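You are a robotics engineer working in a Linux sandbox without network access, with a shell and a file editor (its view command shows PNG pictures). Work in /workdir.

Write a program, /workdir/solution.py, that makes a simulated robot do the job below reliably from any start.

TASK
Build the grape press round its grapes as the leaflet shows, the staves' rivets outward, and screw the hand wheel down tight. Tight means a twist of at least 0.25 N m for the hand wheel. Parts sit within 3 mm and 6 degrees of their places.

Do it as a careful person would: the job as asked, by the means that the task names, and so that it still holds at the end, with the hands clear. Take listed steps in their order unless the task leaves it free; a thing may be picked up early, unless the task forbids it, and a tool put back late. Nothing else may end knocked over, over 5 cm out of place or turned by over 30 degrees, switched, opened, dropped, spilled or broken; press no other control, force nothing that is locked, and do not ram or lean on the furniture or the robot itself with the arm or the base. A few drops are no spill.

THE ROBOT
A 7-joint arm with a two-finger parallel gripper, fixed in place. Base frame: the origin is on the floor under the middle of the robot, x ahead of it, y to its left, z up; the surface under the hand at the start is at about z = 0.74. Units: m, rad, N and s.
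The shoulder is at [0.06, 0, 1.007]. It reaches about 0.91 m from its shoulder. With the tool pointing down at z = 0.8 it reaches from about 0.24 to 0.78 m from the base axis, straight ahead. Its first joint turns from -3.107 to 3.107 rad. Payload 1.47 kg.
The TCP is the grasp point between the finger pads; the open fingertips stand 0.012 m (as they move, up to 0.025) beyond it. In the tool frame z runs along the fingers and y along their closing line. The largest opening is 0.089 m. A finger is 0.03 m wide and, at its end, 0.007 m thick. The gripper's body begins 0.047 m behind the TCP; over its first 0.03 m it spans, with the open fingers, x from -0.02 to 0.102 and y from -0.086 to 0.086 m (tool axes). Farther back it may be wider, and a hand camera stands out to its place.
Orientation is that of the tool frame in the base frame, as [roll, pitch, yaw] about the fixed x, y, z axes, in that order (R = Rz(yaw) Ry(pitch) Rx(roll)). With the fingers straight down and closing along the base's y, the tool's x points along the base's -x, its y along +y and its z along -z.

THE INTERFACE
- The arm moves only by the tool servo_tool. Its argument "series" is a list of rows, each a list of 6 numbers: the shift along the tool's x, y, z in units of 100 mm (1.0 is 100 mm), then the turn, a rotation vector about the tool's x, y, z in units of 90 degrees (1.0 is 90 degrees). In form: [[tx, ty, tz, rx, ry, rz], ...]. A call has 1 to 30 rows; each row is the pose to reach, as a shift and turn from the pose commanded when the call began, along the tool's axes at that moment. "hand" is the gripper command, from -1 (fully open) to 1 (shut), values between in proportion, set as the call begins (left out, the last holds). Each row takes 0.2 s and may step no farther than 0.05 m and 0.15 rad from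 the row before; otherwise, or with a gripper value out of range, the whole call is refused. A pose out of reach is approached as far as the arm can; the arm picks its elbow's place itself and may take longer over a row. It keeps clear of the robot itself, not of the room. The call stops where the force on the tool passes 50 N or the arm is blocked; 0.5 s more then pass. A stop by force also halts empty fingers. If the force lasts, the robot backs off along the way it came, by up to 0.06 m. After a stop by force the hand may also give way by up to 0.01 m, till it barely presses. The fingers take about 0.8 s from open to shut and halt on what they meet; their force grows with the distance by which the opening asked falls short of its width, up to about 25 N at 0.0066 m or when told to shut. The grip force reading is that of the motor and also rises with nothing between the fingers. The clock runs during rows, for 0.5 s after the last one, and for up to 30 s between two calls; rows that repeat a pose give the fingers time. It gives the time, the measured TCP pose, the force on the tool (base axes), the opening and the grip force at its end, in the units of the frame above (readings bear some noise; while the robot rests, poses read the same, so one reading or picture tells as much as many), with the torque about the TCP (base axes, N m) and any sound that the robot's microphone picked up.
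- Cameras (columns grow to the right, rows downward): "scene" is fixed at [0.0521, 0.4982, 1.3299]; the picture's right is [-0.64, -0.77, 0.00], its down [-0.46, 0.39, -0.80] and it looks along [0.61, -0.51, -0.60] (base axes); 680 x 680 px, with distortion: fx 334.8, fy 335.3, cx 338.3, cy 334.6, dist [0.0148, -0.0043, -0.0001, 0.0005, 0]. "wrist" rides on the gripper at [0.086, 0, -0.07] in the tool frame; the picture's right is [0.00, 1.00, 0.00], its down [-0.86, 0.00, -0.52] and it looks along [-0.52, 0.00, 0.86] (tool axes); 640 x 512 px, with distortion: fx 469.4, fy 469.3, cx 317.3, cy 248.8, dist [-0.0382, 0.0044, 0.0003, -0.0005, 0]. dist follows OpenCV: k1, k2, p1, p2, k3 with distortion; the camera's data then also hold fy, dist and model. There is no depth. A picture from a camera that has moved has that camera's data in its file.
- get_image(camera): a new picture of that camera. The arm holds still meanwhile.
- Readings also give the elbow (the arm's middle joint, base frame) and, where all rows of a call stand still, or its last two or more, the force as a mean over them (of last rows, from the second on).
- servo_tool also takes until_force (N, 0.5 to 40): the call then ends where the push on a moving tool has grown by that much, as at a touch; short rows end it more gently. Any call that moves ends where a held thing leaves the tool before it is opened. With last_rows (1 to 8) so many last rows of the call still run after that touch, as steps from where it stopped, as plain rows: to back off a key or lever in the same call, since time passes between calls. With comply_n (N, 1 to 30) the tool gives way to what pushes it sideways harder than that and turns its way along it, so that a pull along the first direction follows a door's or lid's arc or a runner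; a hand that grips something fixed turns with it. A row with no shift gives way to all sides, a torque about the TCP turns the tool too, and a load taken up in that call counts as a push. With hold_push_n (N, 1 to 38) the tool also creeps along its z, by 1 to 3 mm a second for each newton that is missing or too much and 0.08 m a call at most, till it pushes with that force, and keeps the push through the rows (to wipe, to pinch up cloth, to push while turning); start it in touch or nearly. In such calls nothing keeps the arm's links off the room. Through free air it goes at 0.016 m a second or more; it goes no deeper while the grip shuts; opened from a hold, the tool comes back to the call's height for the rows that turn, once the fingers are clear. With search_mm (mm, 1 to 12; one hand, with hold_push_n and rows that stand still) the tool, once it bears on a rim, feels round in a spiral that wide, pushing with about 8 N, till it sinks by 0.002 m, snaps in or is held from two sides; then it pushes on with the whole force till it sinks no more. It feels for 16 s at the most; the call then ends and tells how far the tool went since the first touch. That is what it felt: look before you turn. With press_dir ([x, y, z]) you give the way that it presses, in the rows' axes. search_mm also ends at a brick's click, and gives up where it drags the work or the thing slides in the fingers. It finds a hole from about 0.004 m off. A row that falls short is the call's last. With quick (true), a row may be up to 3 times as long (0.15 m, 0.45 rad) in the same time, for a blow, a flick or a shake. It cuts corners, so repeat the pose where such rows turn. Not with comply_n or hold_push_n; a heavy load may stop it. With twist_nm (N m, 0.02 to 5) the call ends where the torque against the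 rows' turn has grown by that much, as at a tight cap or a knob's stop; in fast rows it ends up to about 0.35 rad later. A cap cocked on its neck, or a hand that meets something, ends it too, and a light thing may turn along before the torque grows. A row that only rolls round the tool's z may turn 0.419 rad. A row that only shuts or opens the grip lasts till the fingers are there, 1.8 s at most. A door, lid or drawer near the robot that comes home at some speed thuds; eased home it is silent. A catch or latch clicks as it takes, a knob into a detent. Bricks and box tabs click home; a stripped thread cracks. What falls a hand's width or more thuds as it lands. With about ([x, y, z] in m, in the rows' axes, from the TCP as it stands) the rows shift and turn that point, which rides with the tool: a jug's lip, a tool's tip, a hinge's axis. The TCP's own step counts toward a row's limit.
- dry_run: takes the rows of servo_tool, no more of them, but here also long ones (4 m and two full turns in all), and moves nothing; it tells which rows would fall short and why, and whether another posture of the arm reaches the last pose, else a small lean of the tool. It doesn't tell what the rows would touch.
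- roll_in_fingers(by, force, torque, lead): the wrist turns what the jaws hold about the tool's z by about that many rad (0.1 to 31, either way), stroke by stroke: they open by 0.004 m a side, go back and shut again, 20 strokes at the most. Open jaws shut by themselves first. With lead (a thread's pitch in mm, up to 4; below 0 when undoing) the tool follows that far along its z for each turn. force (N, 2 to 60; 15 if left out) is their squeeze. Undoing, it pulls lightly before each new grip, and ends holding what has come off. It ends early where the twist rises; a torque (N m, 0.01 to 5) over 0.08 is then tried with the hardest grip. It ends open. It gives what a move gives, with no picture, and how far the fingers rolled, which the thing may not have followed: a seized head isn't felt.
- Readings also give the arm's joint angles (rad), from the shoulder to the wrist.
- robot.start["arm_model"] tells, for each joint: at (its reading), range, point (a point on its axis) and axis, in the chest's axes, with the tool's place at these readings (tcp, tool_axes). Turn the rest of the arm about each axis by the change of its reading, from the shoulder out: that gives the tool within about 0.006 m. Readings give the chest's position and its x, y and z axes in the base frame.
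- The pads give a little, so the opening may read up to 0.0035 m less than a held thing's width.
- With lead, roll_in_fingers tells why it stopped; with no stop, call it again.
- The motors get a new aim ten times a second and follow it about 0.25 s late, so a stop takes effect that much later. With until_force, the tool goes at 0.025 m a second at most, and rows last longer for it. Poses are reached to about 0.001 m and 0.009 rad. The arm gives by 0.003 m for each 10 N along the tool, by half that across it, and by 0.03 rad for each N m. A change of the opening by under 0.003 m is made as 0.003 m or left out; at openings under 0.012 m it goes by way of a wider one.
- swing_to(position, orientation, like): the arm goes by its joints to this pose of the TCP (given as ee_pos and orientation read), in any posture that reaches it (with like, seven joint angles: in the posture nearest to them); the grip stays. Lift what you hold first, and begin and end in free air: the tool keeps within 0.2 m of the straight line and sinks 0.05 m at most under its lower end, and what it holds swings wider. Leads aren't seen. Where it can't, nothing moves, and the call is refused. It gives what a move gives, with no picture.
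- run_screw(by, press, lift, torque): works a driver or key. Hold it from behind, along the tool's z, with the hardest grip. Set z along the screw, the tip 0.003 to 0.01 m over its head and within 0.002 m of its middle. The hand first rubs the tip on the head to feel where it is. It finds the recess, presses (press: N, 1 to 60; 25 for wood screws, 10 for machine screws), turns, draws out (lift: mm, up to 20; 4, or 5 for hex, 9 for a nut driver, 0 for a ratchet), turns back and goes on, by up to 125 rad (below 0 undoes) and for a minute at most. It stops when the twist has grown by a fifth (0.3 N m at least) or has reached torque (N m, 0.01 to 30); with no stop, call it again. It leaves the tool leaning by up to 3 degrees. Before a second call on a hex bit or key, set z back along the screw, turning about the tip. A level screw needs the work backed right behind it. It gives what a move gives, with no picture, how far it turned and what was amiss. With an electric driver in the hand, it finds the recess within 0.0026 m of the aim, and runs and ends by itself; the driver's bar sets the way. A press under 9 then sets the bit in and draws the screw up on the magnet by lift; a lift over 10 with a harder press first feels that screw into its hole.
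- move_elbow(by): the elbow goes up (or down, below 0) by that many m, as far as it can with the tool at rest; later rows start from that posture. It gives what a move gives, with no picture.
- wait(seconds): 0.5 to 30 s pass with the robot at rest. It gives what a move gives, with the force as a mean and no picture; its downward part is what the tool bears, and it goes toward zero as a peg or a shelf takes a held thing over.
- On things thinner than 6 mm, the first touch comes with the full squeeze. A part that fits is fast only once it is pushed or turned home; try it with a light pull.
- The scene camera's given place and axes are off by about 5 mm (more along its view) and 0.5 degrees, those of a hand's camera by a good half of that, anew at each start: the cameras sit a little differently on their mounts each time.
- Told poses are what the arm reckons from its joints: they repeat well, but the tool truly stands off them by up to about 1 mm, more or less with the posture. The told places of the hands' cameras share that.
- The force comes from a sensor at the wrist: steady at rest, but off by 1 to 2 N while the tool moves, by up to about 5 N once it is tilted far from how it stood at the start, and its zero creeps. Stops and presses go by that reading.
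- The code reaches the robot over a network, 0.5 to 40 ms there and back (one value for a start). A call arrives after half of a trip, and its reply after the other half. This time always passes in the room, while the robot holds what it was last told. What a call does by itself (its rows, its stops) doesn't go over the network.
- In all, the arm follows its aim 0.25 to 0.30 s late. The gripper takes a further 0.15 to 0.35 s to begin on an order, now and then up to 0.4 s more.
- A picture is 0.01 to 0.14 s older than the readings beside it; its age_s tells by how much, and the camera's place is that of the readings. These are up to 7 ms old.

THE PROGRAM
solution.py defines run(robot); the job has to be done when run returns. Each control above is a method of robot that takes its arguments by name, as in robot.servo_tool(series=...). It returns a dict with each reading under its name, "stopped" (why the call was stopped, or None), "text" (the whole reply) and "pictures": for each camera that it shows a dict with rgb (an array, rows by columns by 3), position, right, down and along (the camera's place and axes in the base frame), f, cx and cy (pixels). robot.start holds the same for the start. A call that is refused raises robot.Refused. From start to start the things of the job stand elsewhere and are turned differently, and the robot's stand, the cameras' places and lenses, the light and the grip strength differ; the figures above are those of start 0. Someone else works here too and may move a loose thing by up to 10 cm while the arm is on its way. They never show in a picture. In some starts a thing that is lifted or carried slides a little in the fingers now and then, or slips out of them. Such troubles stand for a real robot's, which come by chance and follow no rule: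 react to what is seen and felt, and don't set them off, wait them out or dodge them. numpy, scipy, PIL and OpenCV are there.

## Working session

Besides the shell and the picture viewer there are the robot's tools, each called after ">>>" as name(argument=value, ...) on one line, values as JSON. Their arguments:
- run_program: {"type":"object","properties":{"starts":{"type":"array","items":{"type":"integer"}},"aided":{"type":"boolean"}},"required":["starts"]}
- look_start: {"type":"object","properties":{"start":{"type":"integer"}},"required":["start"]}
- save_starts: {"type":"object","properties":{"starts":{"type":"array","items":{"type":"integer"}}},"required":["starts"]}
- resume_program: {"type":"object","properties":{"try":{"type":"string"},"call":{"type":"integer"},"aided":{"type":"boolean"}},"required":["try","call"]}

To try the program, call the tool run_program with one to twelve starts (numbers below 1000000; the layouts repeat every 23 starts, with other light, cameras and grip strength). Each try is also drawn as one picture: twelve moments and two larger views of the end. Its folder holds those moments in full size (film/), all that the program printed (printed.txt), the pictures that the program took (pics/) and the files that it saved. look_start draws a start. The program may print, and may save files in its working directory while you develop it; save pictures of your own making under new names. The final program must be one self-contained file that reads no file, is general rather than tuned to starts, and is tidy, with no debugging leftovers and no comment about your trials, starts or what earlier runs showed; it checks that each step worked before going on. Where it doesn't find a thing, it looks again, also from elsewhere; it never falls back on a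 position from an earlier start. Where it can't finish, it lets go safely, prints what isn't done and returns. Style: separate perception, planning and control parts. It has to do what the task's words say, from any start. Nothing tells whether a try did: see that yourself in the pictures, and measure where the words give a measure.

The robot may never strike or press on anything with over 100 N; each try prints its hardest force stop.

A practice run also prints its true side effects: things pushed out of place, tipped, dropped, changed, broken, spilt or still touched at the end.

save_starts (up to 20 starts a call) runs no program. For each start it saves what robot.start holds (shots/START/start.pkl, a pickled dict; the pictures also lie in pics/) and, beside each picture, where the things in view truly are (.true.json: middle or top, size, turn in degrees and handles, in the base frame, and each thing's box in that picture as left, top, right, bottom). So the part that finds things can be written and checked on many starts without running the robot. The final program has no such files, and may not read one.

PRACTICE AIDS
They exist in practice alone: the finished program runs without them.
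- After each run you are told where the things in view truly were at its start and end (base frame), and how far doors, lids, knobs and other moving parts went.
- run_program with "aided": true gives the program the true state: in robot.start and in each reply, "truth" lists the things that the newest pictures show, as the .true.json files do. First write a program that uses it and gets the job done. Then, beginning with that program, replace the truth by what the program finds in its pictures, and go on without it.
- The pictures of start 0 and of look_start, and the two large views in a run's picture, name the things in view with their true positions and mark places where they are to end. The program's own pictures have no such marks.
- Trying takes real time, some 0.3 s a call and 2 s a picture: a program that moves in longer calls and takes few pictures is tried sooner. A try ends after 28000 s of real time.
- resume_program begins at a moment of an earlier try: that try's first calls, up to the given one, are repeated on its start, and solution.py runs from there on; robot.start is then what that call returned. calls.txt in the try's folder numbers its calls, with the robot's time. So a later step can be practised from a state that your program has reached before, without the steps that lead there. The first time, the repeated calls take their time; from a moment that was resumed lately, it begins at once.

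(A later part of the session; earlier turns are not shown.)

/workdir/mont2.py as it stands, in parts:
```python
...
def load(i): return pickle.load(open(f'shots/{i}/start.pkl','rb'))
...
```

View /workdir/v/a.png

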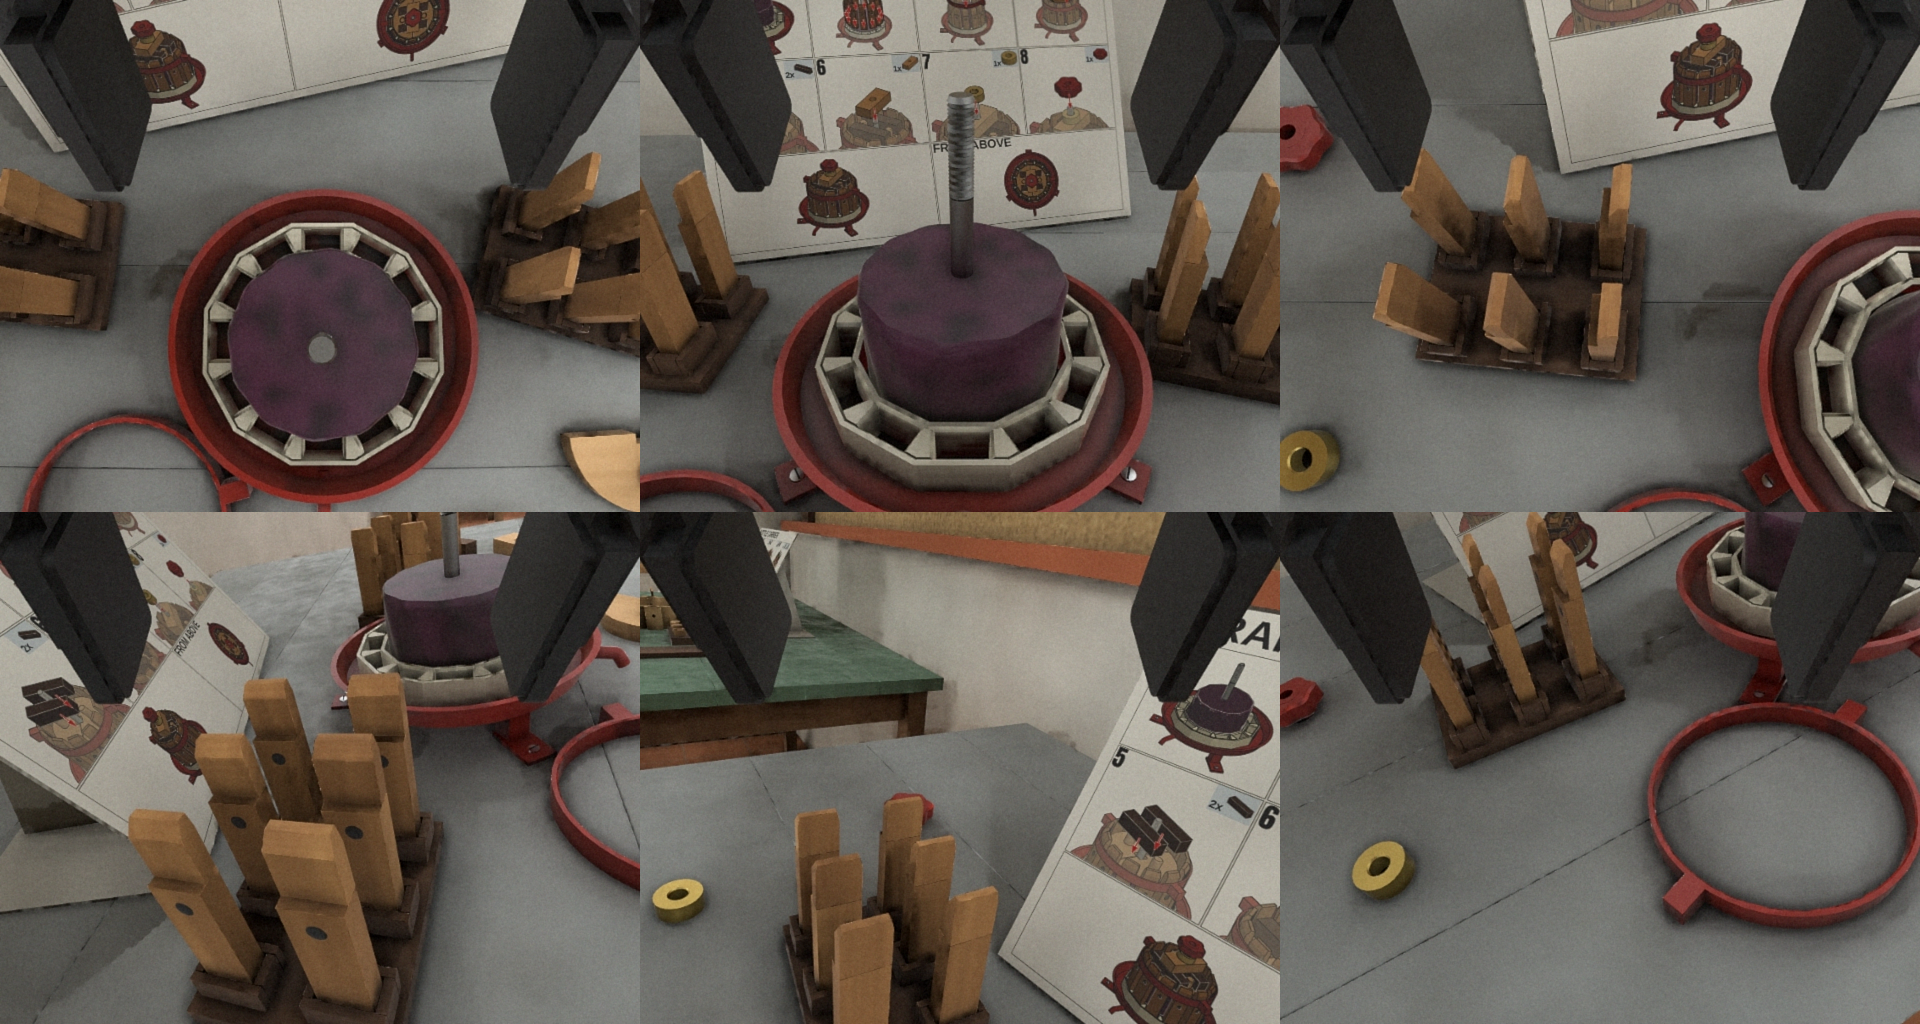

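View /workdir/runs/003_start0/film.png

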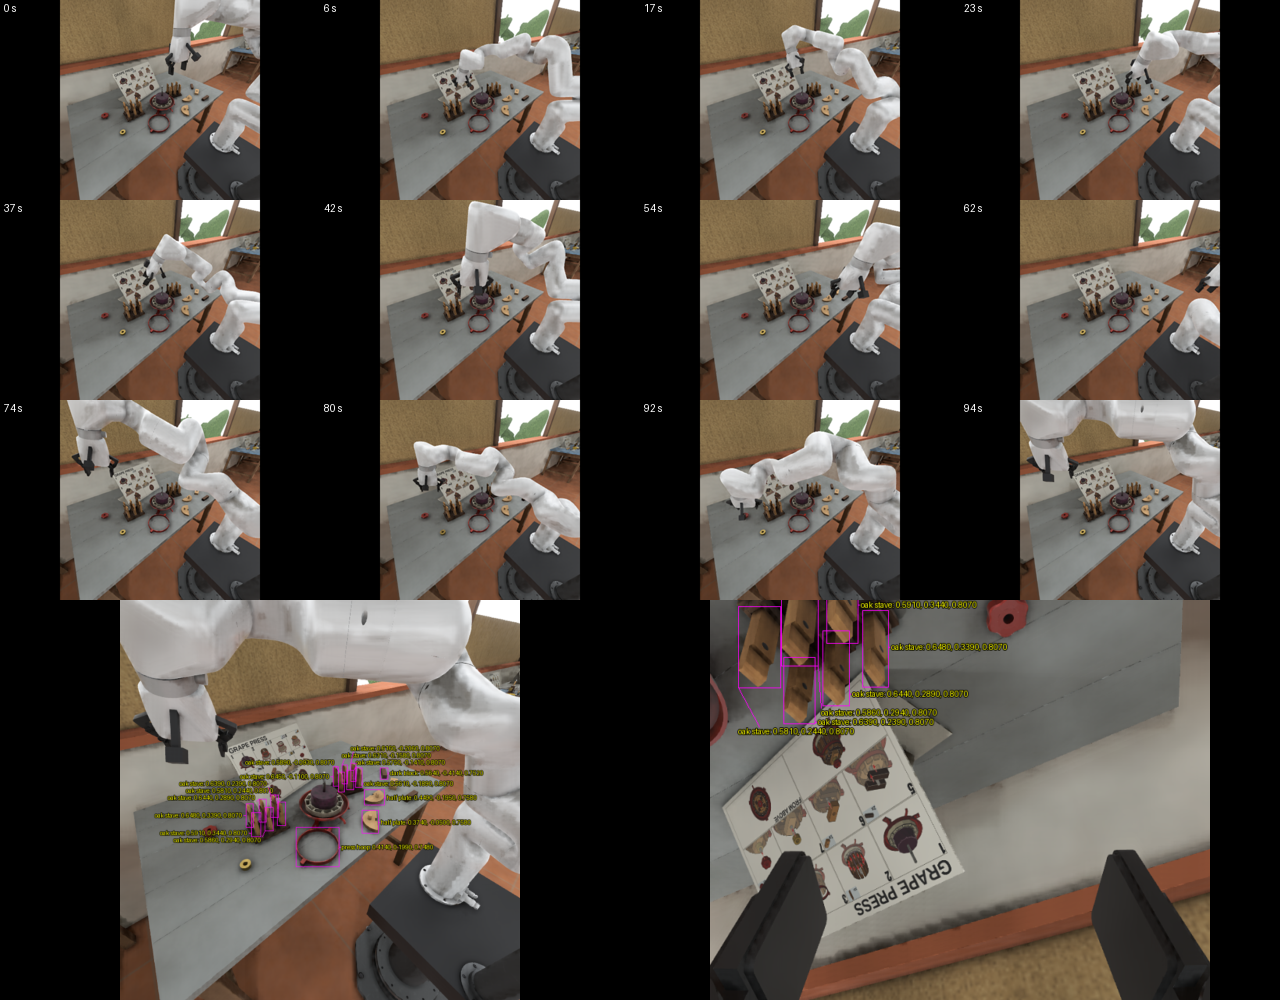

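```bash
cd /workdir
python3 - <<'E'
import json,pickle,numpy as np
for i in range(23):
    t=json.load(open(f'shots/{i}/pics/000_scene.true.json'))['things']
    st=[x for x in t if x['name']=='oak stave']
    c=np.array([x['centre'] for x in st])
    s=pickle.load(open(f'shots/{i}/start.pkl','rb'));w=s['pictures']['wrist']
    print(i,c[:6].mean(0).round(3),set(x['yaw'] for x in st[:6]),c[6:].mean(0).round(3),set(x['yaw'] for x in st[6:]),set(tuple(x['size']) for x in t)==set([(0.014,0.026,0.11),(0.192,0.155,0.016),(0.058,0.119,0.037),(0.088,0.024,0.024)]),w['f'],w['cx'],w['cy'],w['dist'][0],s['grip_width'])
E
```

```text
0 [0.615 0.291 0.807] {85.0} [ 0.603 -0.15   0.807] {-107.0} True 469.4 317.3 248.8 -0.0382 0.0887
1 [0.642 0.232 0.807] {87.0} [ 0.682 -0.238  0.807] {-76.0} True 469.4 317.3 248.8 -0.0382 0.0887
2 [0.628 0.246 0.807] {114.0} [ 0.567 -0.158  0.807] {-89.0} True 469.4 317.3 248.8 -0.0382 0.0887
3 [0.587 0.156 0.807] {64.0} [ 0.574 -0.262  0.807] {-70.0} True 469.4 317.3 248.8 -0.0382 0.0888
4 [0.531 0.381 0.807] {99.0} [0.565 0.036 0.807] {-89.0} True 469.4 317.3 248.8 -0.0382 0.0888
5 [0.691 0.288 0.807] {59.0} [ 0.672 -0.157  0.807] {-88.0} True 469.4 317.3 248.8 -0.0382 0.0889
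6 [0.55  0.407 0.807] {94.0} [ 0.48  -0.052  0.807] {-102.0} True 469.4 317.3 248.8 -0.0382 0.0888
7 [0.631 0.179 0.807] {90.0} [ 0.651 -0.262  0.807] {-103.0} True 469.4 317.3 248.8 -0.0382 0.0888
8 [0.65  0.314 0.807] {82.0} [ 0.648 -0.057  0.807] {-103.0} True 469.4 317.3 248.8 -0.0382 0.0888
9 [0.652 0.175 0.807] {102.0} [ 0.692 -0.164  0.807] {-96.0} True 469.4 317.3 248.8 -0.0382 0.0888
10 [0.606 0.335 0.807] {76.0} [ 0.626 -0.078  0.807] {-121.0} True 469.4 317.3 248.8 -0.0382 0.0887
11 [0.658 0.276 0.807] {100.0} [ 0.689 -0.141  0.807] {-57.0} True 469.4 317.3 248.8 -0.0382 0.0887
12 [0.642 0.166 0.807] {63.0} [ 0.645 -0.259  0.807] {-63.0} True 469.4 317.3 248.8 -0.0382 0.0888
13 [0.616 0.283 0.807] {72.0} [ 0.646 -0.146  0.807] {-94.0} True 469.4 317.3 248.8 -0.0382 0.0888
14 [0.584 0.307 0.807] {106.0} [ 0.611 -0.168  0.807] {-56.0} True 469.4 317.3 248.8 -0.0382 0.0888
15 [0.588 0.209 0.807] {112.0} [ 0.473 -0.239  0.807] {-90.0} True 469.4 317.3 248.8 -0.0382 0.0887
16 [0.659 0.147 0.807] {105.0} [ 0.64  -0.248  0.807] {-83.0} True 469.4 317.3 248.8 -0.0382 0.0888
17 [0.624 0.176 0.807] {118.0} [ 0.631 -0.224  0.807] {-102.0} True 469.4 317.3 248.8 -0.0382 0.0888
18 [0.57  0.19  0.807] {109.0} [ 0.535 -0.274  0.807] {-89.0} True 469.4 317.3 248.8 -0.0382 0.0889
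19 [0.648 0.171 0.807] {76.0} [ 0.628 -0.19   0.807] {-105.0} True 469.4 317.3 248.8 -0.0382 0.0887
20 [0.639 0.256 0.807] {99.0} [ 0.647 -0.113  0.807] {-76.0} True 469.4 317.3 248.8 -0.0382 0.0887
21 [0.687 0.276 0.807] {100.0} [ 0.639 -0.186  0.807] {-90.0} True 469.4 317.3 248.8 -0.0382 0.0888
22 [0.62  0.195 0.807] {100.0} [ 0.608 -0.19   0.807] {-82.0} True 469.4 317.3 248.8 -0.0382 0.0889
```

```bash
mkdir -p /workdir/src && cd /workdir; cat > explib.py <<'E'
import numpy as np, json
from scipy.spatial.transform import Rotation as Rot
def Rof(o): return Rot.from_euler('xyz',o).as_matrix()
def rv(w): return Rot.from_rotvec(w).as_matrix()
def tool(psi,lean=(0,0,0)):
    c,s=np.cos(psi),np.sin(psi)
    return rv(lean)@np.array([[c,s,0],[s,-c,0],[0,0,-1.]])
def pitched(psi,th):
    # th>0: fingers swing toward tool +x (camera looks steeper)
    return tool(psi)@rv([0,th,0])
class Kin:
    def __init__(s,start):
        m=start['arm_model']; A=np.array(start['chest axes']).T; o=np.array(start['chest position'])
        s.q0=np.array(m['at']); s.pt=np.array(m['point'])@A.T+o; s.ax=np.array(m['axis'])@A.T
        s.ax/=np.linalg.norm(s.ax,axis=1)[:,None]
        s.tcp=A@np.array(m['tcp'])+o; s.R0=Rot.from_matrix(A@np.array(m['tool_axes']).T).as_matrix(); s.rng=np.array(m['range'])
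    def fk(s,q):
        R=np.eye(3);t=np.zeros(3);P=[];A=[]
        E=Rot.from_rotvec(s.ax*(q-s.q0)[:,None]).as_matrix()
        for i in range(7):
            P.append(R@s.pt[i]+t);A.append(R@s.ax[i])
            t=t+R@(s.pt[i]-E[i]@s.pt[i]);R=R@E[i]
        p=R@s.tcp+t;P=np.array(P);A=np.array(A)
        return p,R@s.R0,np.vstack([np.cross(A,p-P).T,A.T]),P
    def ik(s,p,R,q=None):
        az=np.arctan2(p[1],p[0]-0.06)
        if q is None:
            psi=np.arctan2(R[1,0],R[0,0])
            q=np.array([az,0.3,0,1.3,0,1.0,(az-psi+np.pi)%(2*np.pi)-np.pi])
        idx=[0,1,3,4,5,6]
        q=q.copy()
        for it in range(60):
            pp,RR,J,_=s.fk(q);e=np.r_[p-pp,0.3*Rot.from_matrix(R@RR.T).as_rotvec()]
            if np.linalg.norm(e)<1e-4:break
            J=J[:,idx].copy();J[3:]*=0.3
            d=J.T@np.linalg.solve(J@J.T+1e-4*np.eye(6),e);d*=min(1,0.3/np.abs(d).max());q[idx]+=d
            q=np.clip(q,s.rng[:,0],s.rng[:,1]);q[3]=min(q[3],3.0);q[3]=max(q[3],0.0)
        return q,np.linalg.norm(e)
class Arm:
    def __init__(s,robot):
        s.r=robot; s.k=Kin(robot.start) if 'arm_model' in robot.start else None; s.last=robot.start; s.sync()
    def sync(s): s.p=np.array(s.last['ee_pos']); s.R=Rof(s.last['orientation'])
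    def rep(s,tag,p,R):
        l=s.last; e=(np.array(l['ee_pos'])-p)*1000
        print(tag,np.round(p,4),'err',e.round(1),(1000*Rot.from_matrix(Rof(l['orientation'])@R.T).as_rotvec()).round(0),l['stopped'],l['joint angles'],l['time'],'F',l['force'],l['ft_torque'],l['grip_width'],l['grasp_force'],*[x for x in l['text'].split('\n') if x.split(':')[0] not in ('time','ee_pos','orientation','force','ft_torque','grip_width','grasp_force','joint angles','elbow','chest position','chest axes',"joints allow a turn about the tool's z of")])
        return np.linalg.norm(e)
    def go(s,p,R=None,hand=None,step=0.04,hold=0,**kw):
        R=s.R if R is None else R
        p=np.array(p,float)
        d=s.R.T@(p-s.p); w=Rot.from_matrix(s.R.T@R).as_rotvec()
        n=int(max(1,np.ceil(np.linalg.norm(d)/step),np.ceil(np.linalg.norm(w)/0.14)))
        rows=[[float(x) for x in np.r_[d*10*k/n,w/(np.pi/2)*k/n]] for k in range(1,n+1)]
        rows+=[rows[-1]]*hold
        if hand is not None: kw['hand']=hand
        s.last=s.r.servo_tool(series=rows,**kw)
        s.p=p;s.R=R
        if s.rep('go',p,R)>4 or s.last['stopped']: s.sync()
        return s.last
    def swing(s,p,R):
        p=np.array(p,float); q,e=s.k.ik(p,R)
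        s.last=s.r.swing_to(position=[float(x) for x in p],orientation=[float(x) for x in Rot.from_matrix(R).as_euler('xyz')],like=[float(x) for x in q])
        s.p=p;s.R=R
        if s.rep('swing',p,R)>4: s.sync()
    def pic(s): return s.r.get_image(camera='wrist')
def aim(t,d,R,up=0.0):
    al=rv([0,up,0])@np.array([-0.517,0,0.856])
    return np.array(t)-R@al*d-R@np.array([0.086,0,-0.07])
E
python3 - <<'E'
import pickle,numpy as np
from explib import *
np.set_printoptions(precision=4,suppress=True,linewidth=150)
s=pickle.load(open('shots/0/start.pkl','rb'));k=Kin(s)
p,R,J,P=k.fk(np.zeros(7));print(p,R,P,J[3:].T)
for i in (1,3,12):
    t=pickle.load(open(f'shots/{i}/start.pkl','rb'));print(k.fk(np.array(t['joint angles']))[0],t['ee_pos'])
for z in (0.75,0.85,0.9,0.95,1.0,1.05,1.1):
  o=[]
  for th in (0,0.15,0.3,0.5):
    r=0.6
    while k.ik(np.array([r,0,z]),pitched(0,th))[1]<2e-4: r+=0.005
    o.append(r-0.065)
  print(z,np.array(o))
print(k.ik(np.array([0.77,0,0.85]),tool(0)))
E
```

```text
[-0.0411 -0.0001  1.8893] [[-1.      0.0003 -0.0001]
 [-0.0003 -1.     -0.    ]
 [-0.0001 -0.      1.    ]] [[ 0.06   -0.0001  1.0069]
 [ 0.06   -0.0001  1.0069]
 [ 0.06   -0.0001  1.2999]
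 [ 0.1124 -0.0001  1.2999]
 [ 0.0349 -0.0001  1.6425]
 [ 0.0349 -0.0001  1.6425]
 [-0.0411 -0.0001  1.7395]] [[ 0.      0.      1.    ]
 [-0.0003  1.      0.    ]
 [-0.     -0.      1.    ]
 [-0.0002  1.      0.0001]
 [-0.0001 -0.      1.    ]
 [-0.0001  1.      0.    ]
 [-0.0001 -0.      1.    ]]
[0.3676 0.3868 1.0884] [0.3671, 0.3877, 1.0887]
[ 0.4584 -0.1115  1.0933] [0.4584, -0.1114, 1.0933]
[ 0.3794 -0.3746  1.0722] [0.3792, -0.3743, 1.0729]
0.75 [0.72  0.76  0.79  0.825]
0.85 [0.715 0.755 0.79  0.83 ]
0.9 [0.705 0.745 0.785 0.825]
0.95 [0.695 0.735 0.775 0.82 ]
1.0 [0.675 0.72  0.76  0.81 ]
1.05 [0.655 0.695 0.74  0.79 ]
1.1 [0.625 0.67  0.715 0.77 ]
(array([-0.0002,  1.0763,  0.    ,  0.7257,  0.0001,  1.3396, -0.0001]), np.float64(6.847871524977636e-05))
```

```bash
cd /workdir; cat > vt.py <<'E'
import cv2,json,numpy as np
np.set_printoptions(precision=4,suppress=True,linewidth=160)
def load(d,n,cam='wrist'):
    p=json.load(open(f'{d}/pics/{n:03d}_{cam}.json'))
    for k in ('position','right','down','along','dist'): p[k]=np.array(p[k])
    p['rgb']=cv2.imread(f'{d}/pics/{n:03d}_{cam}.png')[:,:,::-1].copy(); return p
def KK(p): return np.array([[p['f'],0,p['cx']],[0,p['fy'],p['cy']],[0,0,1]])
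def proj(p,P):
    P=np.asarray(P,float);d=P-p['position']; z=d@p['along'];x=d@p['right']/z;y=d@p['down']/z
    r2=x*x+y*y;k=p['dist'];s=1+k[0]*r2+k[1]*r2*r2
    xd=x*s+2*k[2]*x*y+k[3]*(r2+2*x*x); yd=y*s+k[2]*(r2+2*y*y)+2*k[3]*x*y
    return np.stack([p['f']*xd+p['cx'],p['fy']*yd+p['cy']],-1)
def rays(p,uv):
    n=cv2.undistortPoints(np.asarray(uv,float).reshape(-1,1,2),KK(p),p['dist']).reshape(-1,2)
    r=n[:,:1]*p['right']+n[:,1:]*p['down']+p['along'];return r/np.linalg.norm(r,axis=1)[:,None]
def tri(obs):
    A=0;b=0
    for p,uv in obs:
        r=rays(p,[uv])[0];M=np.eye(3)-np.outer(r,r);A=A+M;b=b+M@p['position']
    return np.linalg.solve(A,b)
def ortho(p,o,ex,ey,w,h,res):
    U,V=np.meshgrid((np.arange(w)-w/2)*res,(np.arange(h)-h/2)*res)
    uv=proj(p,np.array(o)+U[...,None]*np.array(ex)+V[...,None]*np.array(ey)).astype(np.float32)
    return cv2.remap(p['rgb'],uv[...,0],uv[...,1],cv2.INTER_CUBIC)
def save(n,im): cv2.imwrite(f'/workdir/v/{n}.png',np.ascontiguousarray(im[:,:,::-1]))
def grid(ims,c):
    ims=list(ims)
    while len(ims)%c: ims.append(ims[0]*0)
    return np.vstack([np.hstack(ims[k:k+c]) for k in range(0,len(ims),c)])
def gam(im,g=0.7): return (255*(im/255.)**g).astype(np.uint8)
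E
python3 - <<'E'
from vt import *
d='runs/003_start0'
a,b=load(d,12),load(d,17)
s=cv2.SIFT_create()
def m(a,b):
    ka,da=s.detectAndCompute(a['rgb'],None);kb,db=s.detectAndCompute(b['rgb'],None)
    mm=[x for x,y in cv2.BFMatcher().knnMatch(da,db,2) if x.distance<0.6*y.distance]
    pa=np.array([ka[x.queryIdx].pt for x in mm]);pb=np.array([kb[x.trainIdx].pt for x in mm])
    H,i=cv2.findHomography(pa,pb,cv2.RANSAC,2);i=i.ravel()>0
    return np.array([tri([(a,u),(b,v)]) for u,v in zip(pa[i],pb[i])])
P=np.vstack([m(load(d,i),load(d,j)) for i,j in((12,17),(8,12),(5,10),(10,14))])
c=P.mean(0);n=np.linalg.svd(P-c)[2][2];n*=np.sign(n[2]);print(len(P),c,n,np.std((P-c)@n))
def hit(p,uv):
    r=rays(p,[(639-uv[0],511-uv[1])])[0];return p['position']+r*((c-p['position'])@n)/(r@n)
print('above',hit(load(d,12),(444,324)),'final',hit(load(d,8),(272,375)),'5',hit(load(d,8),(145,240)),'6',hit(load(d,8),(350,230)),'4',hit(load(d,14),(320,220)),'3',hit(load(d,10),(330,250)),'2',hit(load(d,10),(130,270)))
print('corners',hit(load(d,17),(453,374)),hit(load(d,8),(55,511)),hit(load(d,14),(410,78)))
E
python3 - <<'E'
import json,numpy as np
for i in range(23):
    t=json.load(open(f'/workdir/shots/{i}/pics/000_scene.true.json'))['things']
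    r=[round(float(np.hypot(x['centre'][0]-0.06,x['centre'][1])),3) for x in t]
    print(i,max(r[:6]),max(r[6:12]),r[12:],end=' | ')
E
```

```text
839 [0.8303 0.0525 0.867 ] [-0.843  -0.1861  0.5047] 0.0007376441204425996
above [ 0.7966 -0.0219  0.7833] final [0.7547 0.1735 0.7854] 5 [0.7798 0.2327 0.8492] 6 [0.7986 0.1342 0.8443] 4 [ 0.8935 -0.0491  0.9353] 3 [0.8697 0.0456 0.9304] 2 [0.8487 0.1446 0.9317]
corners [ 0.7968 -0.1337  0.7425] [0.7066 0.2755 0.7426] [ 0.9449 -0.1015  1.0017]
0 0.679 0.595 [0.406, 0.318, 0.652, 0.435] | 1 0.675 0.719 [0.483, 0.393, 0.552, 0.454] | 2 0.651 0.575 [0.471, 0.311, 0.406, 0.367] | 3 0.605 0.634 [0.351, 0.315, 0.41, 0.475] | 4 0.657 0.54 [0.517, 0.294, 0.35, 0.3] | 5 0.75 0.675 [0.511, 0.403, 0.514, 0.618] | 6 0.69 0.459 [0.483, 0.257, 0.522, 0.5] | 7 0.642 0.686 [0.449, 0.408, 0.552, 0.432] | 8 0.722 0.627 [0.435, 0.446, 0.346, 0.469] | 9 0.652 0.691 [0.5, 0.391, 0.512, 0.581] | 10 0.696 0.619 [0.468, 0.351, 0.599, 0.363] | 11 0.701 0.701 [0.544, 0.392, 0.67, 0.818] | 12 0.661 0.697 [0.369, 0.355, 0.654, 0.465] | 13 0.68 0.643 [0.476, 0.35, 0.696, 0.451] | 14 0.65 0.633 [0.424, 0.336, 0.557, 0.365] | 15 0.6 0.528 [0.405, 0.261, 0.548, 0.347] | 16 0.649 0.682 [0.411, 0.406, 0.733, 0.528] | 17 0.63 0.652 [0.787, 0.421, 0.746, 0.489] | 18 0.577 0.6 [0.35, 0.31, 0.572, 0.446] | 19 0.663 0.633 [0.446, 0.351, 0.532, 0.504] | 20 0.675 0.646 [0.493, 0.402, 0.656, 0.599] | 21 0.727 0.652 [0.51, 0.415, 0.785, 0.456] | 22 0.631 0.629 [0.436, 0.322, 0.707, 0.552] | 
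```

```bash
cd /workdir; cat explib.py > solution.py; cat >> solution.py <<'E'
def run(robot):
    a=Arm(robot)
    n=np.array([-0.843,-0.1861,0.5047]); psi=np.arctan2(n[1],n[0])
    a.go([0.55,0.05,1.05])
    R=pitched(psi,-0.3)
    a.go([0.65,0.05,1.03],R)
    for t in ([0.8697,0.0456,0.9304],[0.8935,-0.0491,0.9353],[0.8487,0.1446,0.9317],[0.7798,0.2327,0.8492],[0.7986,0.1342,0.8443],[0.8205,0.04,0.8443],[0.7547,0.1735,0.7854],[0.7966,-0.0219,0.7833]):
        p=aim(t,0.15,R); print('clear',(p-t)@n)
        a.go(p+[-0.02,0,0.04]); a.go(p); a.pic()
        a.go(p+[0,0.003,0.003]); a.pic()
        a.go(p+[-0.02,0,0.04])
    a.go([0.68,0.0,1.0]); a.go([0.5,0.0,1.05],tool(np.pi))
    a.swing([0.5,0.05,1.05],tool(0))
    c=np.array([0.605,0.05,0.82])
    for ps in (0,0.8,1.6,2.3,1.0,-0.8,-1.6,-2.3,-1):
        R=tool(ps); a.go(aim(c,0.25,R),R); a.pic()
    R=pitched(0,0.54); a.go(aim(c,0.25,R),R); a.pic()
    a.go([0.5,0.05,1.02],tool(0))
    for t,d in (((0.414,0.199,0.75),0.24),((0.374,-0.05,0.75),0.17),((0.564,-0.414,0.75),0.17),((0.47,-0.38,0.75),0.17),((0.51,0.43,0.75),0.15),((0.72,0.48,0.75),0.16)):
        az=np.arctan2(t[1],t[0]-0.06)
        for dps,th in ((0,0.54),(1.5,0),(-1.5,0)):
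            R=pitched(az+dps,th)
            if t[0]>0.7: R=rv(np.array([np.sin(az),-np.cos(az),0])*(0.4 if dps else 0))@R
            p=aim(t,d,R)
            a.go([a.p[0],a.p[1],max(a.p[2],0.93)]); a.go([p[0],p[1],0.93],R) if t[0]<0.7 else a.go([p[0]-0.03,p[1]-0.02,0.93],R)
            a.go(p,R); a.pic()
    a.go(a.p+[-0.05,-0.03,0.12])
E
```

```text
(no output)
```

>>> run_program(starts=[0])

```text
start 0: the program ran to its end; ended at 162 s after 147 calls; force stops 0; side effects: none; picture: runs/004_start0/film.png
truly, at the start (base frame, m): oak stave middle [0.591, 0.344, 0.807], turned 85.0 degrees; oak stave middle [0.586, 0.294, 0.807], turned 85.0 degrees; oak stave middle [0.581, 0.244, 0.807], turned 85.0 degrees; oak stave middle [0.648, 0.339, 0.807], turned 85.0 degrees; oak stave middle [0.644, 0.289, 0.807], turned 85.0 degrees; oak stave middle [0.639, 0.239, 0.807], turned 85.0 degrees; oak stave middle [0.589, -0.093, 0.807], turned -107.0 degrees; oak stave middle [0.575, -0.141, 0.807], turned -107.0 degrees; oak stave middle [0.561, -0.189, 0.807], turned -107.0 degrees; oak stave middle [0.645, -0.11, 0.807], turned -107.0 degrees; oak stave middle [0.631, -0.158, 0.807], turned -107.0 degrees; oak stave middle [0.616, -0.206, 0.807], turned -107.0 degrees; press hoop middle [0.414, 0.199, 0.748], turned 106.0 degrees; half plate middle [0.374, -0.05, 0.758], turned 41.0 degrees; dark block middle [0.564, -0.414, 0.752], turned 132.0 degrees; half plate middle [0.449, -0.195, 0.758], turned -177.0 degrees
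truly, at the end (base frame, m): oak stave middle [0.591, 0.344, 0.807], turned 85.0 degrees; oak stave middle [0.586, 0.294, 0.807], turned 85.0 degrees; oak stave middle [0.581, 0.244, 0.807], turned 85.0 degrees; oak stave middle [0.648, 0.339, 0.807], turned 85.0 degrees; oak stave middle [0.644, 0.289, 0.807], turned 85.0 degrees; oak stave middle [0.639, 0.239, 0.807], turned 85.0 degrees; oak stave middle [0.589, -0.093, 0.807], turned -107.0 degrees; oak stave middle [0.575, -0.141, 0.807], turned -107.0 degrees; oak stave middle [0.561, -0.189, 0.807], turned -107.0 degrees; oak stave middle [0.645, -0.11, 0.807], turned -107.0 degrees; oak stave middle [0.631, -0.158, 0.807], turned -107.0 degrees; oak stave middle [0.616, -0.206, 0.807], turned -107.0 degrees; press hoop middle [0.414, 0.199, 0.748], turned 106.0 degrees; half plate middle [0.374, -0.05, 0.758], turned 41.0 degrees; dark block middle [0.564, -0.414, 0.752], turned 132.0 degrees; half plate middle [0.449, -0.195, 0.758], turned -177.0 degrees
-4.] None [2.974, -1.323, -1.578, 1.368, -1.63, 1.168, 0.637] 154.0 F [-0.3, -0.8, 0.2] [0.12, -0.02, 0.02] 0.0887 0.1
go [0.6899 0.4581 0.8057] err [-6.5 -3.8 24.5] [-0.  2. -1.] None [3.063, -1.58, -1.55, 1.243, -1.878, 1.129, 0.6] 155.3 F [0.0, -0.5, -0.2] [0.06, 0.01, 0.02] 0.0887 0.0 out of reach, approached as far as the arm can: row 4 (row 4: joint 1 at its end (1 is at the shoulder); short by 0.026 m and 0.0 rad)
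go [0.6834 0.4543 0.93  ] err [  1.2  -2.4 -54.8] [ 2. -6. -8.] None [3.06, -1.513, -1.515, 1.246, -1.829, 1.18, 0.595] 156.3 F [0.2, -0.6, 0.1] [0.07, 0.03, 0.03] 0.0887 0.0 out of reach, approached as far as the arm can: row 2 (row 2: joint 1 at its end (1 is at the shoulder); short by 0.022 m and 0.0 rad)
go [0.6707 0.4419 0.93  ] err [ 11.3   6.1 -41.2] [  474.   235. -1028.] None [3.061, -1.422, -1.59, 1.22, -1.672, 1.154, 0.206] 157.6 F [-0.3, -0.7, 0.6] [0.07, 0.01, 0.01] 0.0887 0.1 out of reach, approached as far as the arm can: row 3 (row 3: joint 1 at its end (1 is at the shoulder); short by 0.002 m and 0.052 rad)
go [0.7007 0.4619 0.8116] err [-18.2 -14.5  75.2] [  468.   231. -1009.] None [3.06, -1.426, -1.592, 1.222, -1.674, 1.147, 0.187] 158.3 F [0.1, -0.5, 0.6] [0.04, 0.04, 0.02] 0.0887 0.1 out of reach, approached as far as the arm can: row 1 (row 1: joint 1 at its end (1 is at the shoulder); short by 0.007 m and 0.105 rad)
go [0.6825 0.4474 0.93  ] err [  0.9  -0.4 -33.1] [0. 0. 0.] None [3.061, -1.412, -1.583, 1.213, -1.66, 1.161, 0.178] 159.1 F [0.3, -0.7, 0.1] [0.11, 0.05, 0.04] 0.0887 0.1 out of reach, approached as far as the arm can: row 1 (row 1: joint 1 at its end (1 is at the shoulder); short by 0.011 m and 0.0 rad)
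go [0.6668 0.4472 0.93  ] err [ 15.7  -2.6 -30.2] [-554. -517. 1563.] None [3.056, -1.405, -1.581, 1.22, -1.658, 1.169, 0.316] 160.0 F [0.1, -0.6, 0.0] [0.08, 0.01, 0.03] 0.0887 0.1 out of reach, approached as far as the arm can: row 2 (row 2: joint 1 at its end (1 is at the shoulder); short by 0.004 m and 0.122 rad)
go [0.6968 0.4672 0.8116] err [-14.4 -22.8  87.2] [-550. -504. 1531.] None [3.061, -1.401, -1.587, 1.218, -1.663, 1.173, 0.356] 160.7 F [0.2, -0.8, 0.5] [0.08, 0.07, 0.04] 0.0887 0.0 out of reach, approached as far as the arm can: row 1 (row 1: joint 1 at its end (1 is at the shoulder); short by 0.006 m and 0.105 rad)
go [0.6324 0.4144 1.0188] err [ 0.9 -1.1 -0.3] [ 2. -1. -0.] None [2.908, -1.223, -1.426, 1.407, -1.527, 1.337, 0.405] 162.2 F [0.1, -0.7, 0.5] [0.08, 0.05, 0.02] 0.0887 0.2
```

```bash
cd /workdir; sed -e 's/ F \[.*0.088[0-9] 0.[0-9]//' -e 's/out of reach, approached as far as the arm can//' runs/004_start0/printed.txt | sed -n '44,105p' | cut -c1-210; ls runs/004_start0/pics | grep png | tr '\n' ' '
```

```text
go [0.5  0.   1.05] err [0.  0.5 0.1] [-4. -5. -2.] None [1.909, -1.201, -1.037, 1.852, -1.038, 1.934, -2.32] 39.8
swing [0.5  0.05 1.05] err [-0.4 -0.6 -0.8] [-2.  0.  0.] None [0.117, -0.126, -0.003, 1.943, -0.002, 1.325, 0.113] 43.2
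go [0.6482 0.05   0.964 ] err [ 0.6 -0.2  0.5] [-2. -0.  2.] None [0.098, 0.417, -0.016, 1.497, 0.005, 1.229, 0.079] 44.8
go [0.6351 0.081  0.964 ] err [-0.3 -0.3 -0.8] [-4. -1. -1.] None [0.049, 0.379, 0.112, 1.56, -0.047, 1.204, -0.628] 46.5
go [0.6037 0.0932 0.964 ] err [-0.2 -0.1 -0.5] [-2. -4.  4.] None [-0.028, 0.279, 0.225, 1.705, -0.07, 1.161, -1.388] 48.3
go [0.5762 0.0823 0.964 ] err [-0.5 -0.2  0.1] [3. 0. 4.] None [-0.112, 0.185, 0.29, 1.833, -0.054, 1.133, -2.107] 49.9
go [0.6284 0.0864 0.964 ] err [-0.3  0.2 -0.5] [ 4.  2. -3.] None [0.028, 0.361, 0.145, 1.585, -0.051, 1.201, -0.813] 52.4
go [0.6351 0.019  0.964 ] err [-0.4  0.4  0.5] [-2.  3. -5.] None [0.134, 0.361, -0.12, 1.581, 0.044, 1.203, 0.812] 55.6
go [0.6037 0.0068 0.964 ] err [ 0.1  0.1 -0.2] [-0. -2. -2.] None [0.211, 0.253, -0.222, 1.738, 0.061, 1.155, 1.574] 57.3
go [0.5762 0.0177 0.964 ] err [ 0.   0.1 -0.2] [ 2. -4. -6.] None [0.291, 0.161, -0.274, 1.862, 0.049, 1.122, 2.306] 58.9
go [0.6284 0.0136 0.964 ] err [ 0.2 -0.4  0.6] [-1.  1.  3.] None [0.143, 0.339, -0.143, 1.613, 0.051, 1.194, 0.988] 61.4
go [0.5681 0.05   0.9657] err [ 0.  -0.6 -0. ] [-4. -3.  5.] None [0.206, -0.147, -0.11, 2.429, -0.209, 0.323, 0.271] 63.8
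go [0.5  0.05 1.02] err [-0.4  0.  -0.2] [ 4. -7.  4.] None [0.25, -0.126, -0.129, 2.028, -0.016, 1.23, 0.124] 65.1
go [0.5  0.05 1.02] err [ 0.  -0.3  0.1] [ 2. -3.  2.] None [0.25, -0.122, -0.129, 2.023, -0.016, 1.236, 0.124] 65.9 mean force: [0.1, 0.16, 0.36]
go [0.3818 0.1809 0.93  ] err [-0.6 -0.8 -0.5] [-1. -2. -3.] None [0.487, -0.628, 0.035, 2.936, 0.044, 0.293, -0.026] 67.6
go [0.3818 0.1809 0.8857] err [-0.2 -0.4 -0.3] [ 1.  2. -2.] None [0.501, -0.466, 0.026, 2.99, 0.052, 0.08, -0.035] 68.5
go [0.3818 0.1809 0.93  ] err [ 0.1 -0.2  0. ] [ 2. -0. -3.] None [0.489, -0.625, 0.033, 2.932, 0.047, 0.293, -0.03] 69.5
go [0.3977 0.2334 0.93  ] err [ 0.4 -0.2 -0.1] [ 4.  1. -0.] None [0.915, -0.161, -0.302, 2.318, -0.052, 0.976, -1.367] 72.4
go [0.3977 0.2334 0.8854] err [ 0.3 -0.3 -0.6] [ 4.  1. -1.] None [0.908, -0.086, -0.304, 2.388, -0.03, 0.836, -1.384] 73.4
go [0.3977 0.2334 0.93  ] err [-0.4 -0.3  0.1] [ 6. -1. -2.] None [0.899, -0.164, -0.286, 2.323, -0.051, 0.972, -1.367] 74.3
go [0.435  0.1672 0.93  ] err [ 0.3  0.1 -0.1] [ 4. -1. -3.] None [0.597, -0.157, -0.173, 2.321, -0.026, 0.972, 1.433] 79.2
go [0.435  0.1672 0.8854] err [ 0.6 -0.2 -0. ] [ 4. -1. -1.] None [0.59, -0.086, -0.173, 2.386, -0.014, 0.838, 1.417] 80.2
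go [0.435  0.1672 0.93  ] err [-0.2 -0.1  0. ] [ 0. -0. -1.] None [0.585, -0.155, -0.161, 2.32, -0.03, 0.976, 1.433] 81.1
go [ 0.3373 -0.0441  0.93  ] err [-0.3 -0.3 -1.2] [2. 4. 2.] None [0.225, -1.312, -0.545, 3.126, -0.794, 0.836, 0.496] 83.3
go [ 0.3373 -0.0441  0.8157] err [ 1.9  0.1 57.4] [3. 1. 3.] None [0.571, -1.681, -1.196, 3.164, -1.562, 1.278, 0.785] 84.4 : row 2 (row 2: joint 4 at its end (1 is at the shoulder); short by 0.02 m and 0.0 rad
go [ 0.3392 -0.044   0.93  ] err [0.5 0.1 0. ] [-3.  1. -4.] None [0.738, -1.702, -0.864, 3.051, -1.269, 1.391, 0.826] 85.4
go [ 0.3744 -0.0482  0.93  ] err [ 0.6 -0.  -0.1] [ 0.  2. -2.] None [1.36, -1.438, -1.042, 2.489, -1.059, 1.772, -0.545] 88.3
go [ 0.3744 -0.0482  0.8255] err [-0.4 -0.6 -0.3] [ 0.  2. -4.] None [1.295, -1.517, -1.347, 2.634, -1.347, 1.634, -0.539] 89.4
go [ 0.3744 -0.0482  0.93  ] err [ 0.2 -0.4 -0.1] [-0. -2. -3.] None [1.358, -1.443, -1.04, 2.494, -1.063, 1.772, -0.541] 90.6
go [ 0.3738 -0.0519  0.93  ] err [ 0.1 -1.3  0. ] [ 1.  8. -2.] None [0.953, -0.881, -0.956, 2.548, -0.714, 1.293, 2.117] 95.5
go [ 0.3738 -0.0519  0.8255] err [-0.7 -0.5  0.3] [ 1. 11.  2.] None [1.054, -0.731, -1.281, 2.688, -0.902, 0.955, 2.162] 96.7
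go [ 0.3738 -0.0519  0.93  ] err [-0.2  0.4  0.2] [ 0.  2. -0.] None [0.946, -0.881, -0.949, 2.555, -0.712, 1.288, 2.115] 97.8
go [ 0.5352 -0.3904  0.93  ] err [-1.  -1.5  0.3] [ 3.  8. -3.] None [1.237, -1.007, -1.616, 1.958, -1.456, 0.937, 0.843] 100.3
go [ 0.5352 -0.3904  0.8157] err [-0.8 -0.7 -0.4] [ 1.  4. -4.] None [1.325, -1.126, -1.847, 1.983, -1.731, 0.806, 1.004] 101.6
go [ 0.5352 -0.3904  0.93  ] err [-0.9 -0.8 -0.2] [ 1.  4. -6.] None [1.237, -0.997, -1.625, 1.962, -1.452, 0.925, 0.848] 102.8
go [ 0.5653 -0.4126  0.93  ] err [-0.6  0.  -0.3] [0. 5. 1.] None [1.82, -1.154, -1.705, 1.103, -1.141, 1.649, -1.044] 105.7
go [ 0.5653 -0.4126  0.8255] err [-0.9 -1.1  0.2] [-4.  3. -2.] None [1.765, -1.276, -1.785, 1.253, -1.227, 1.471, -0.984] 106.8
go [ 0.5653 -0.4126  0.93  ] err [-0.4 -0.8  0.3] [-3.  2. -2.] None [1.822, -1.147, -1.716, 1.101, -1.133, 1.642, -1.044] 108.2
go [ 0.5629 -0.4155  0.93  ] err [-0.8 -0.7 -0.1] [-3.  4. -6.] None [1.861, -0.995, -1.976, 1.122, -0.887, 1.511, 1.892] 113.1
go [ 0.5629 -0.4155  0.8255] err [-0.6 -0.8  0.4] [-2.  6. -3.] None [1.82, -1.107, -2.04, 1.269, -0.972, 1.319, 1.948] 114.2
go [ 0.5629 -0.4155  0.93  ] err [-0.6 -0.6  0.1] [-3.  4. -4.] None [1.861, -0.997, -1.976, 1.122, -0.887, 1.513, 1.888] 115.5
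go [ 0.4427 -0.3547  0.93  ] err [-0.8 -0.2  1.2] [-6. -2. -1.] None [0.831, -0.894, -1.436, 2.311, -1.428, 0.836, 0.929] 118.4
go [ 0.4427 -0.3547  0.8157] err [-1.2 -0.7 -0. ] [-4.  3. -4.] None [1.014, -0.967, -1.78, 2.32, -1.799, 0.721, 1.161] 119.7
go [ 0.4427 -0.3547  0.93  ] err [-1.1  0.1  0.2] [-2.  3. -4.] None [0.831, -0.888, -1.438, 2.311, -1.422, 0.836, 0.93] 120.8
go [ 0.4714 -0.3787  0.93  ] err [-0.8 -0.4  1. ] [-1.  2. -4.] None [1.379, -1.044, -1.578, 1.649, -1.045, 1.527, -0.878] 123.8
go [ 0.4714 -0.3787  0.8255] err [-0.9 -0.9 -0. ] [-2.  3. -6.] None [1.384, -1.169, -1.719, 1.756, -1.196, 1.367, -0.819] 125.1
go [ 0.4714 -0.3787  0.93  ] err [-1.  -0.1 -0.1] [-3.  0. -6.] None [1.375, -1.058, -1.566, 1.653, -1.061, 1.536, -0.867] 126.2
go [ 0.4688 -0.3815  0.93  ] err [-0.2 -0.2  0.2] [-2.  6. -8.] None [1.466, -0.663, -1.944, 1.684, -0.651, 1.258, 1.922] 131.2
go [ 0.4688 -0.3815  0.8255] err [ 0.1 -0.6  1. ] [ 1.  6. -4.] None [1.527, -0.792, -2.082, 1.789, -0.796, 1.063, 1.998] 132.3
go [ 0.4688 -0.3815  0.93  ] err [-0.9 -0.6  0.7] [-2.  6. -6.] None [1.463, -0.661, -1.943, 1.688, -0.651, 1.257, 1.918] 133.4
go [0.4831 0.4042 0.93  ] err [ 1.2 -1.  -1.8] [-2.  3. -3.] None [2.697, -0.471, -1.897, 2.124, -0.976, 0.464, 0.686] 139.2
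go [0.4831 0.4042 0.7957] err [ 0.7 -0.8 -1.3] [-1.  3. -3.] None [2.901, -0.803, -2.152, 2.068, -1.646, 0.456, 1.147] 140.5
go [0.4831 0.4042 0.93  ] err [ 1.2 -0.7 -1.6] [-2.  4. -4.] None [2.615, -0.674, -1.738, 2.094, -1.213, 0.637, 0.808] 142.6
go [0.5154 0.4235 0.93  ] err [ 0.5 -3.1 -1.4] [  39.    3. -102.] None [3.06, -1.192, -1.562, 1.365, -1.19, 1.616, -0.859] 145.5 : row 12 (row 12: joint 1 at its end (1 is at the shoulder); short by 0.003 m an
go [0.5154 0.4235 0.8084] err [ 0.4  1.8 -1.2] [  38.    3. -106.] None [3.046, -1.332, -1.709, 1.475, -1.309, 1.424, -0.812] 146.9
go [0.5154 0.4235 0.93  ] err [ 0.1 -3.3 -1.6] [  38.    0. -104.] None [3.058, -1.185, -1.569, 1.368, -1.183, 1.611, -0.857] 148.2
go [0.5037 0.4357 0.93  ] err [ 12.  -14.6  -0.9] [  13.  -54. 2411.] None [3.058, -1.201, -1.548, 1.37, -1.206, 1.62, -0.367] 149.6 : row 4 (row 4: joint 1 at its end (1 is at the shoulder); short by 0.002 m a
go [0.5037 0.4357 0.8084] err [ 7.2 -8.4 64. ] [  11.  -29. 1269.] None [3.058, -1.321, -1.55, 1.438, -1.339, 1.597, 0.831] 151.9 : row 9 (row 9: joint 1 at its end (1 is at the shoulder); short by 0.004 m and 
go [0.5109 0.4273 0.93  ] err [  0.9  -1.5 -45.6] [-2. -1. -0.] None [3.06, -1.304, -1.539, 1.424, -1.323, 1.613, 0.822] 152.7 : row 1 (row 1: joint 1 at its end (1 is at the shoulder); short by 0.017 m and 0.0
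go [0.6599 0.4381 0.93  ] err [-0.5 -0.2  1. ] [ 2.  7. -4.] None [2.974, -1.323, -1.578, 1.368, -1.63, 1.168, 0.637] 154.0
go [0.6899 0.4581 0.8057] err [-6.5 -3.8 24.5] [-0.  2. -1.] None [3.063, -1.58, -1.55, 1.243, -1.878, 1.129, 0.6] 155.3 : row 4 (row 4: joint 1 at its end (1 is at the shoulder); short by 0.026 m and 0.0 rad)
go [0.6834 0.4543 0.93  ] err [  1.2  -2.4 -54.8] [ 2. -6. -8.] None [3.06, -1.513, -1.515, 1.246, -1.829, 1.18, 0.595] 156.3 : row 2 (row 2: joint 1 at its end (1 is at the shoulder); short by 0.022 m and 0.0 
000_scene.png 000_wrist.png 006_wrist.png 008_wrist.png 012_wrist.png 014_wrist.png 019_wrist.png 021_wrist.png 026_wrist.png 028_wrist.png 033_wrist.png 035_wrist.png 039_wrist.png 042_wrist.png 046_wrist.png 048_wrist.png 053_wrist.png 055_wrist.png 063_wrist.png 065_wrist.png 067_wrist.png 070_wrist.png 072_wrist.png 075_wrist.png 077_wrist.png 079_wrist.png 082_wrist.png 084_wrist.png 090_wrist.png 095_wrist.png 100_wrist.png 105_wrist.png 110_wrist.png 115_wrist.png 120_wrist.png 124_wrist.png 130_wrist.png 134_wrist.png 139_wrist.png 144_wrist.png 149_wrist.png 154_wrist.png 158_wrist.png 163_wrist.png 167_wrist.png 171_wrist.png 
```

```bash
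cd /workdir; python3 - <<'E'
from vt import *
d='runs/004_start0'
n=np.array([-0.843,-0.1861,0.5047]);ex=np.cross([0,0,1],n);ex/=np.linalg.norm(ex);ey=-np.cross(n,ex)
T={6:[0.8697,0.0456,0.9304],12:[0.8935,-0.0491,0.9353],19:[0.8487,0.1446,0.9317],26:[0.7798,0.2327,0.8492],33:[0.7986,0.1342,0.8443],39:[0.8205,0.04,0.8443],46:[0.7547,0.1735,0.7854],53:[0.7966,-0.0219,0.7833]}
ims={k:gam(ortho(load(d,k),t,ex,ey,800,800,0.0001),0.6) for k,t in T.items()}
save('a',grid([ims[k] for k in (53,46,26,33)],2))
save('b',grid([ims[k] for k in (19,6,12,39)],2))
E
```

```text
(no output)
```

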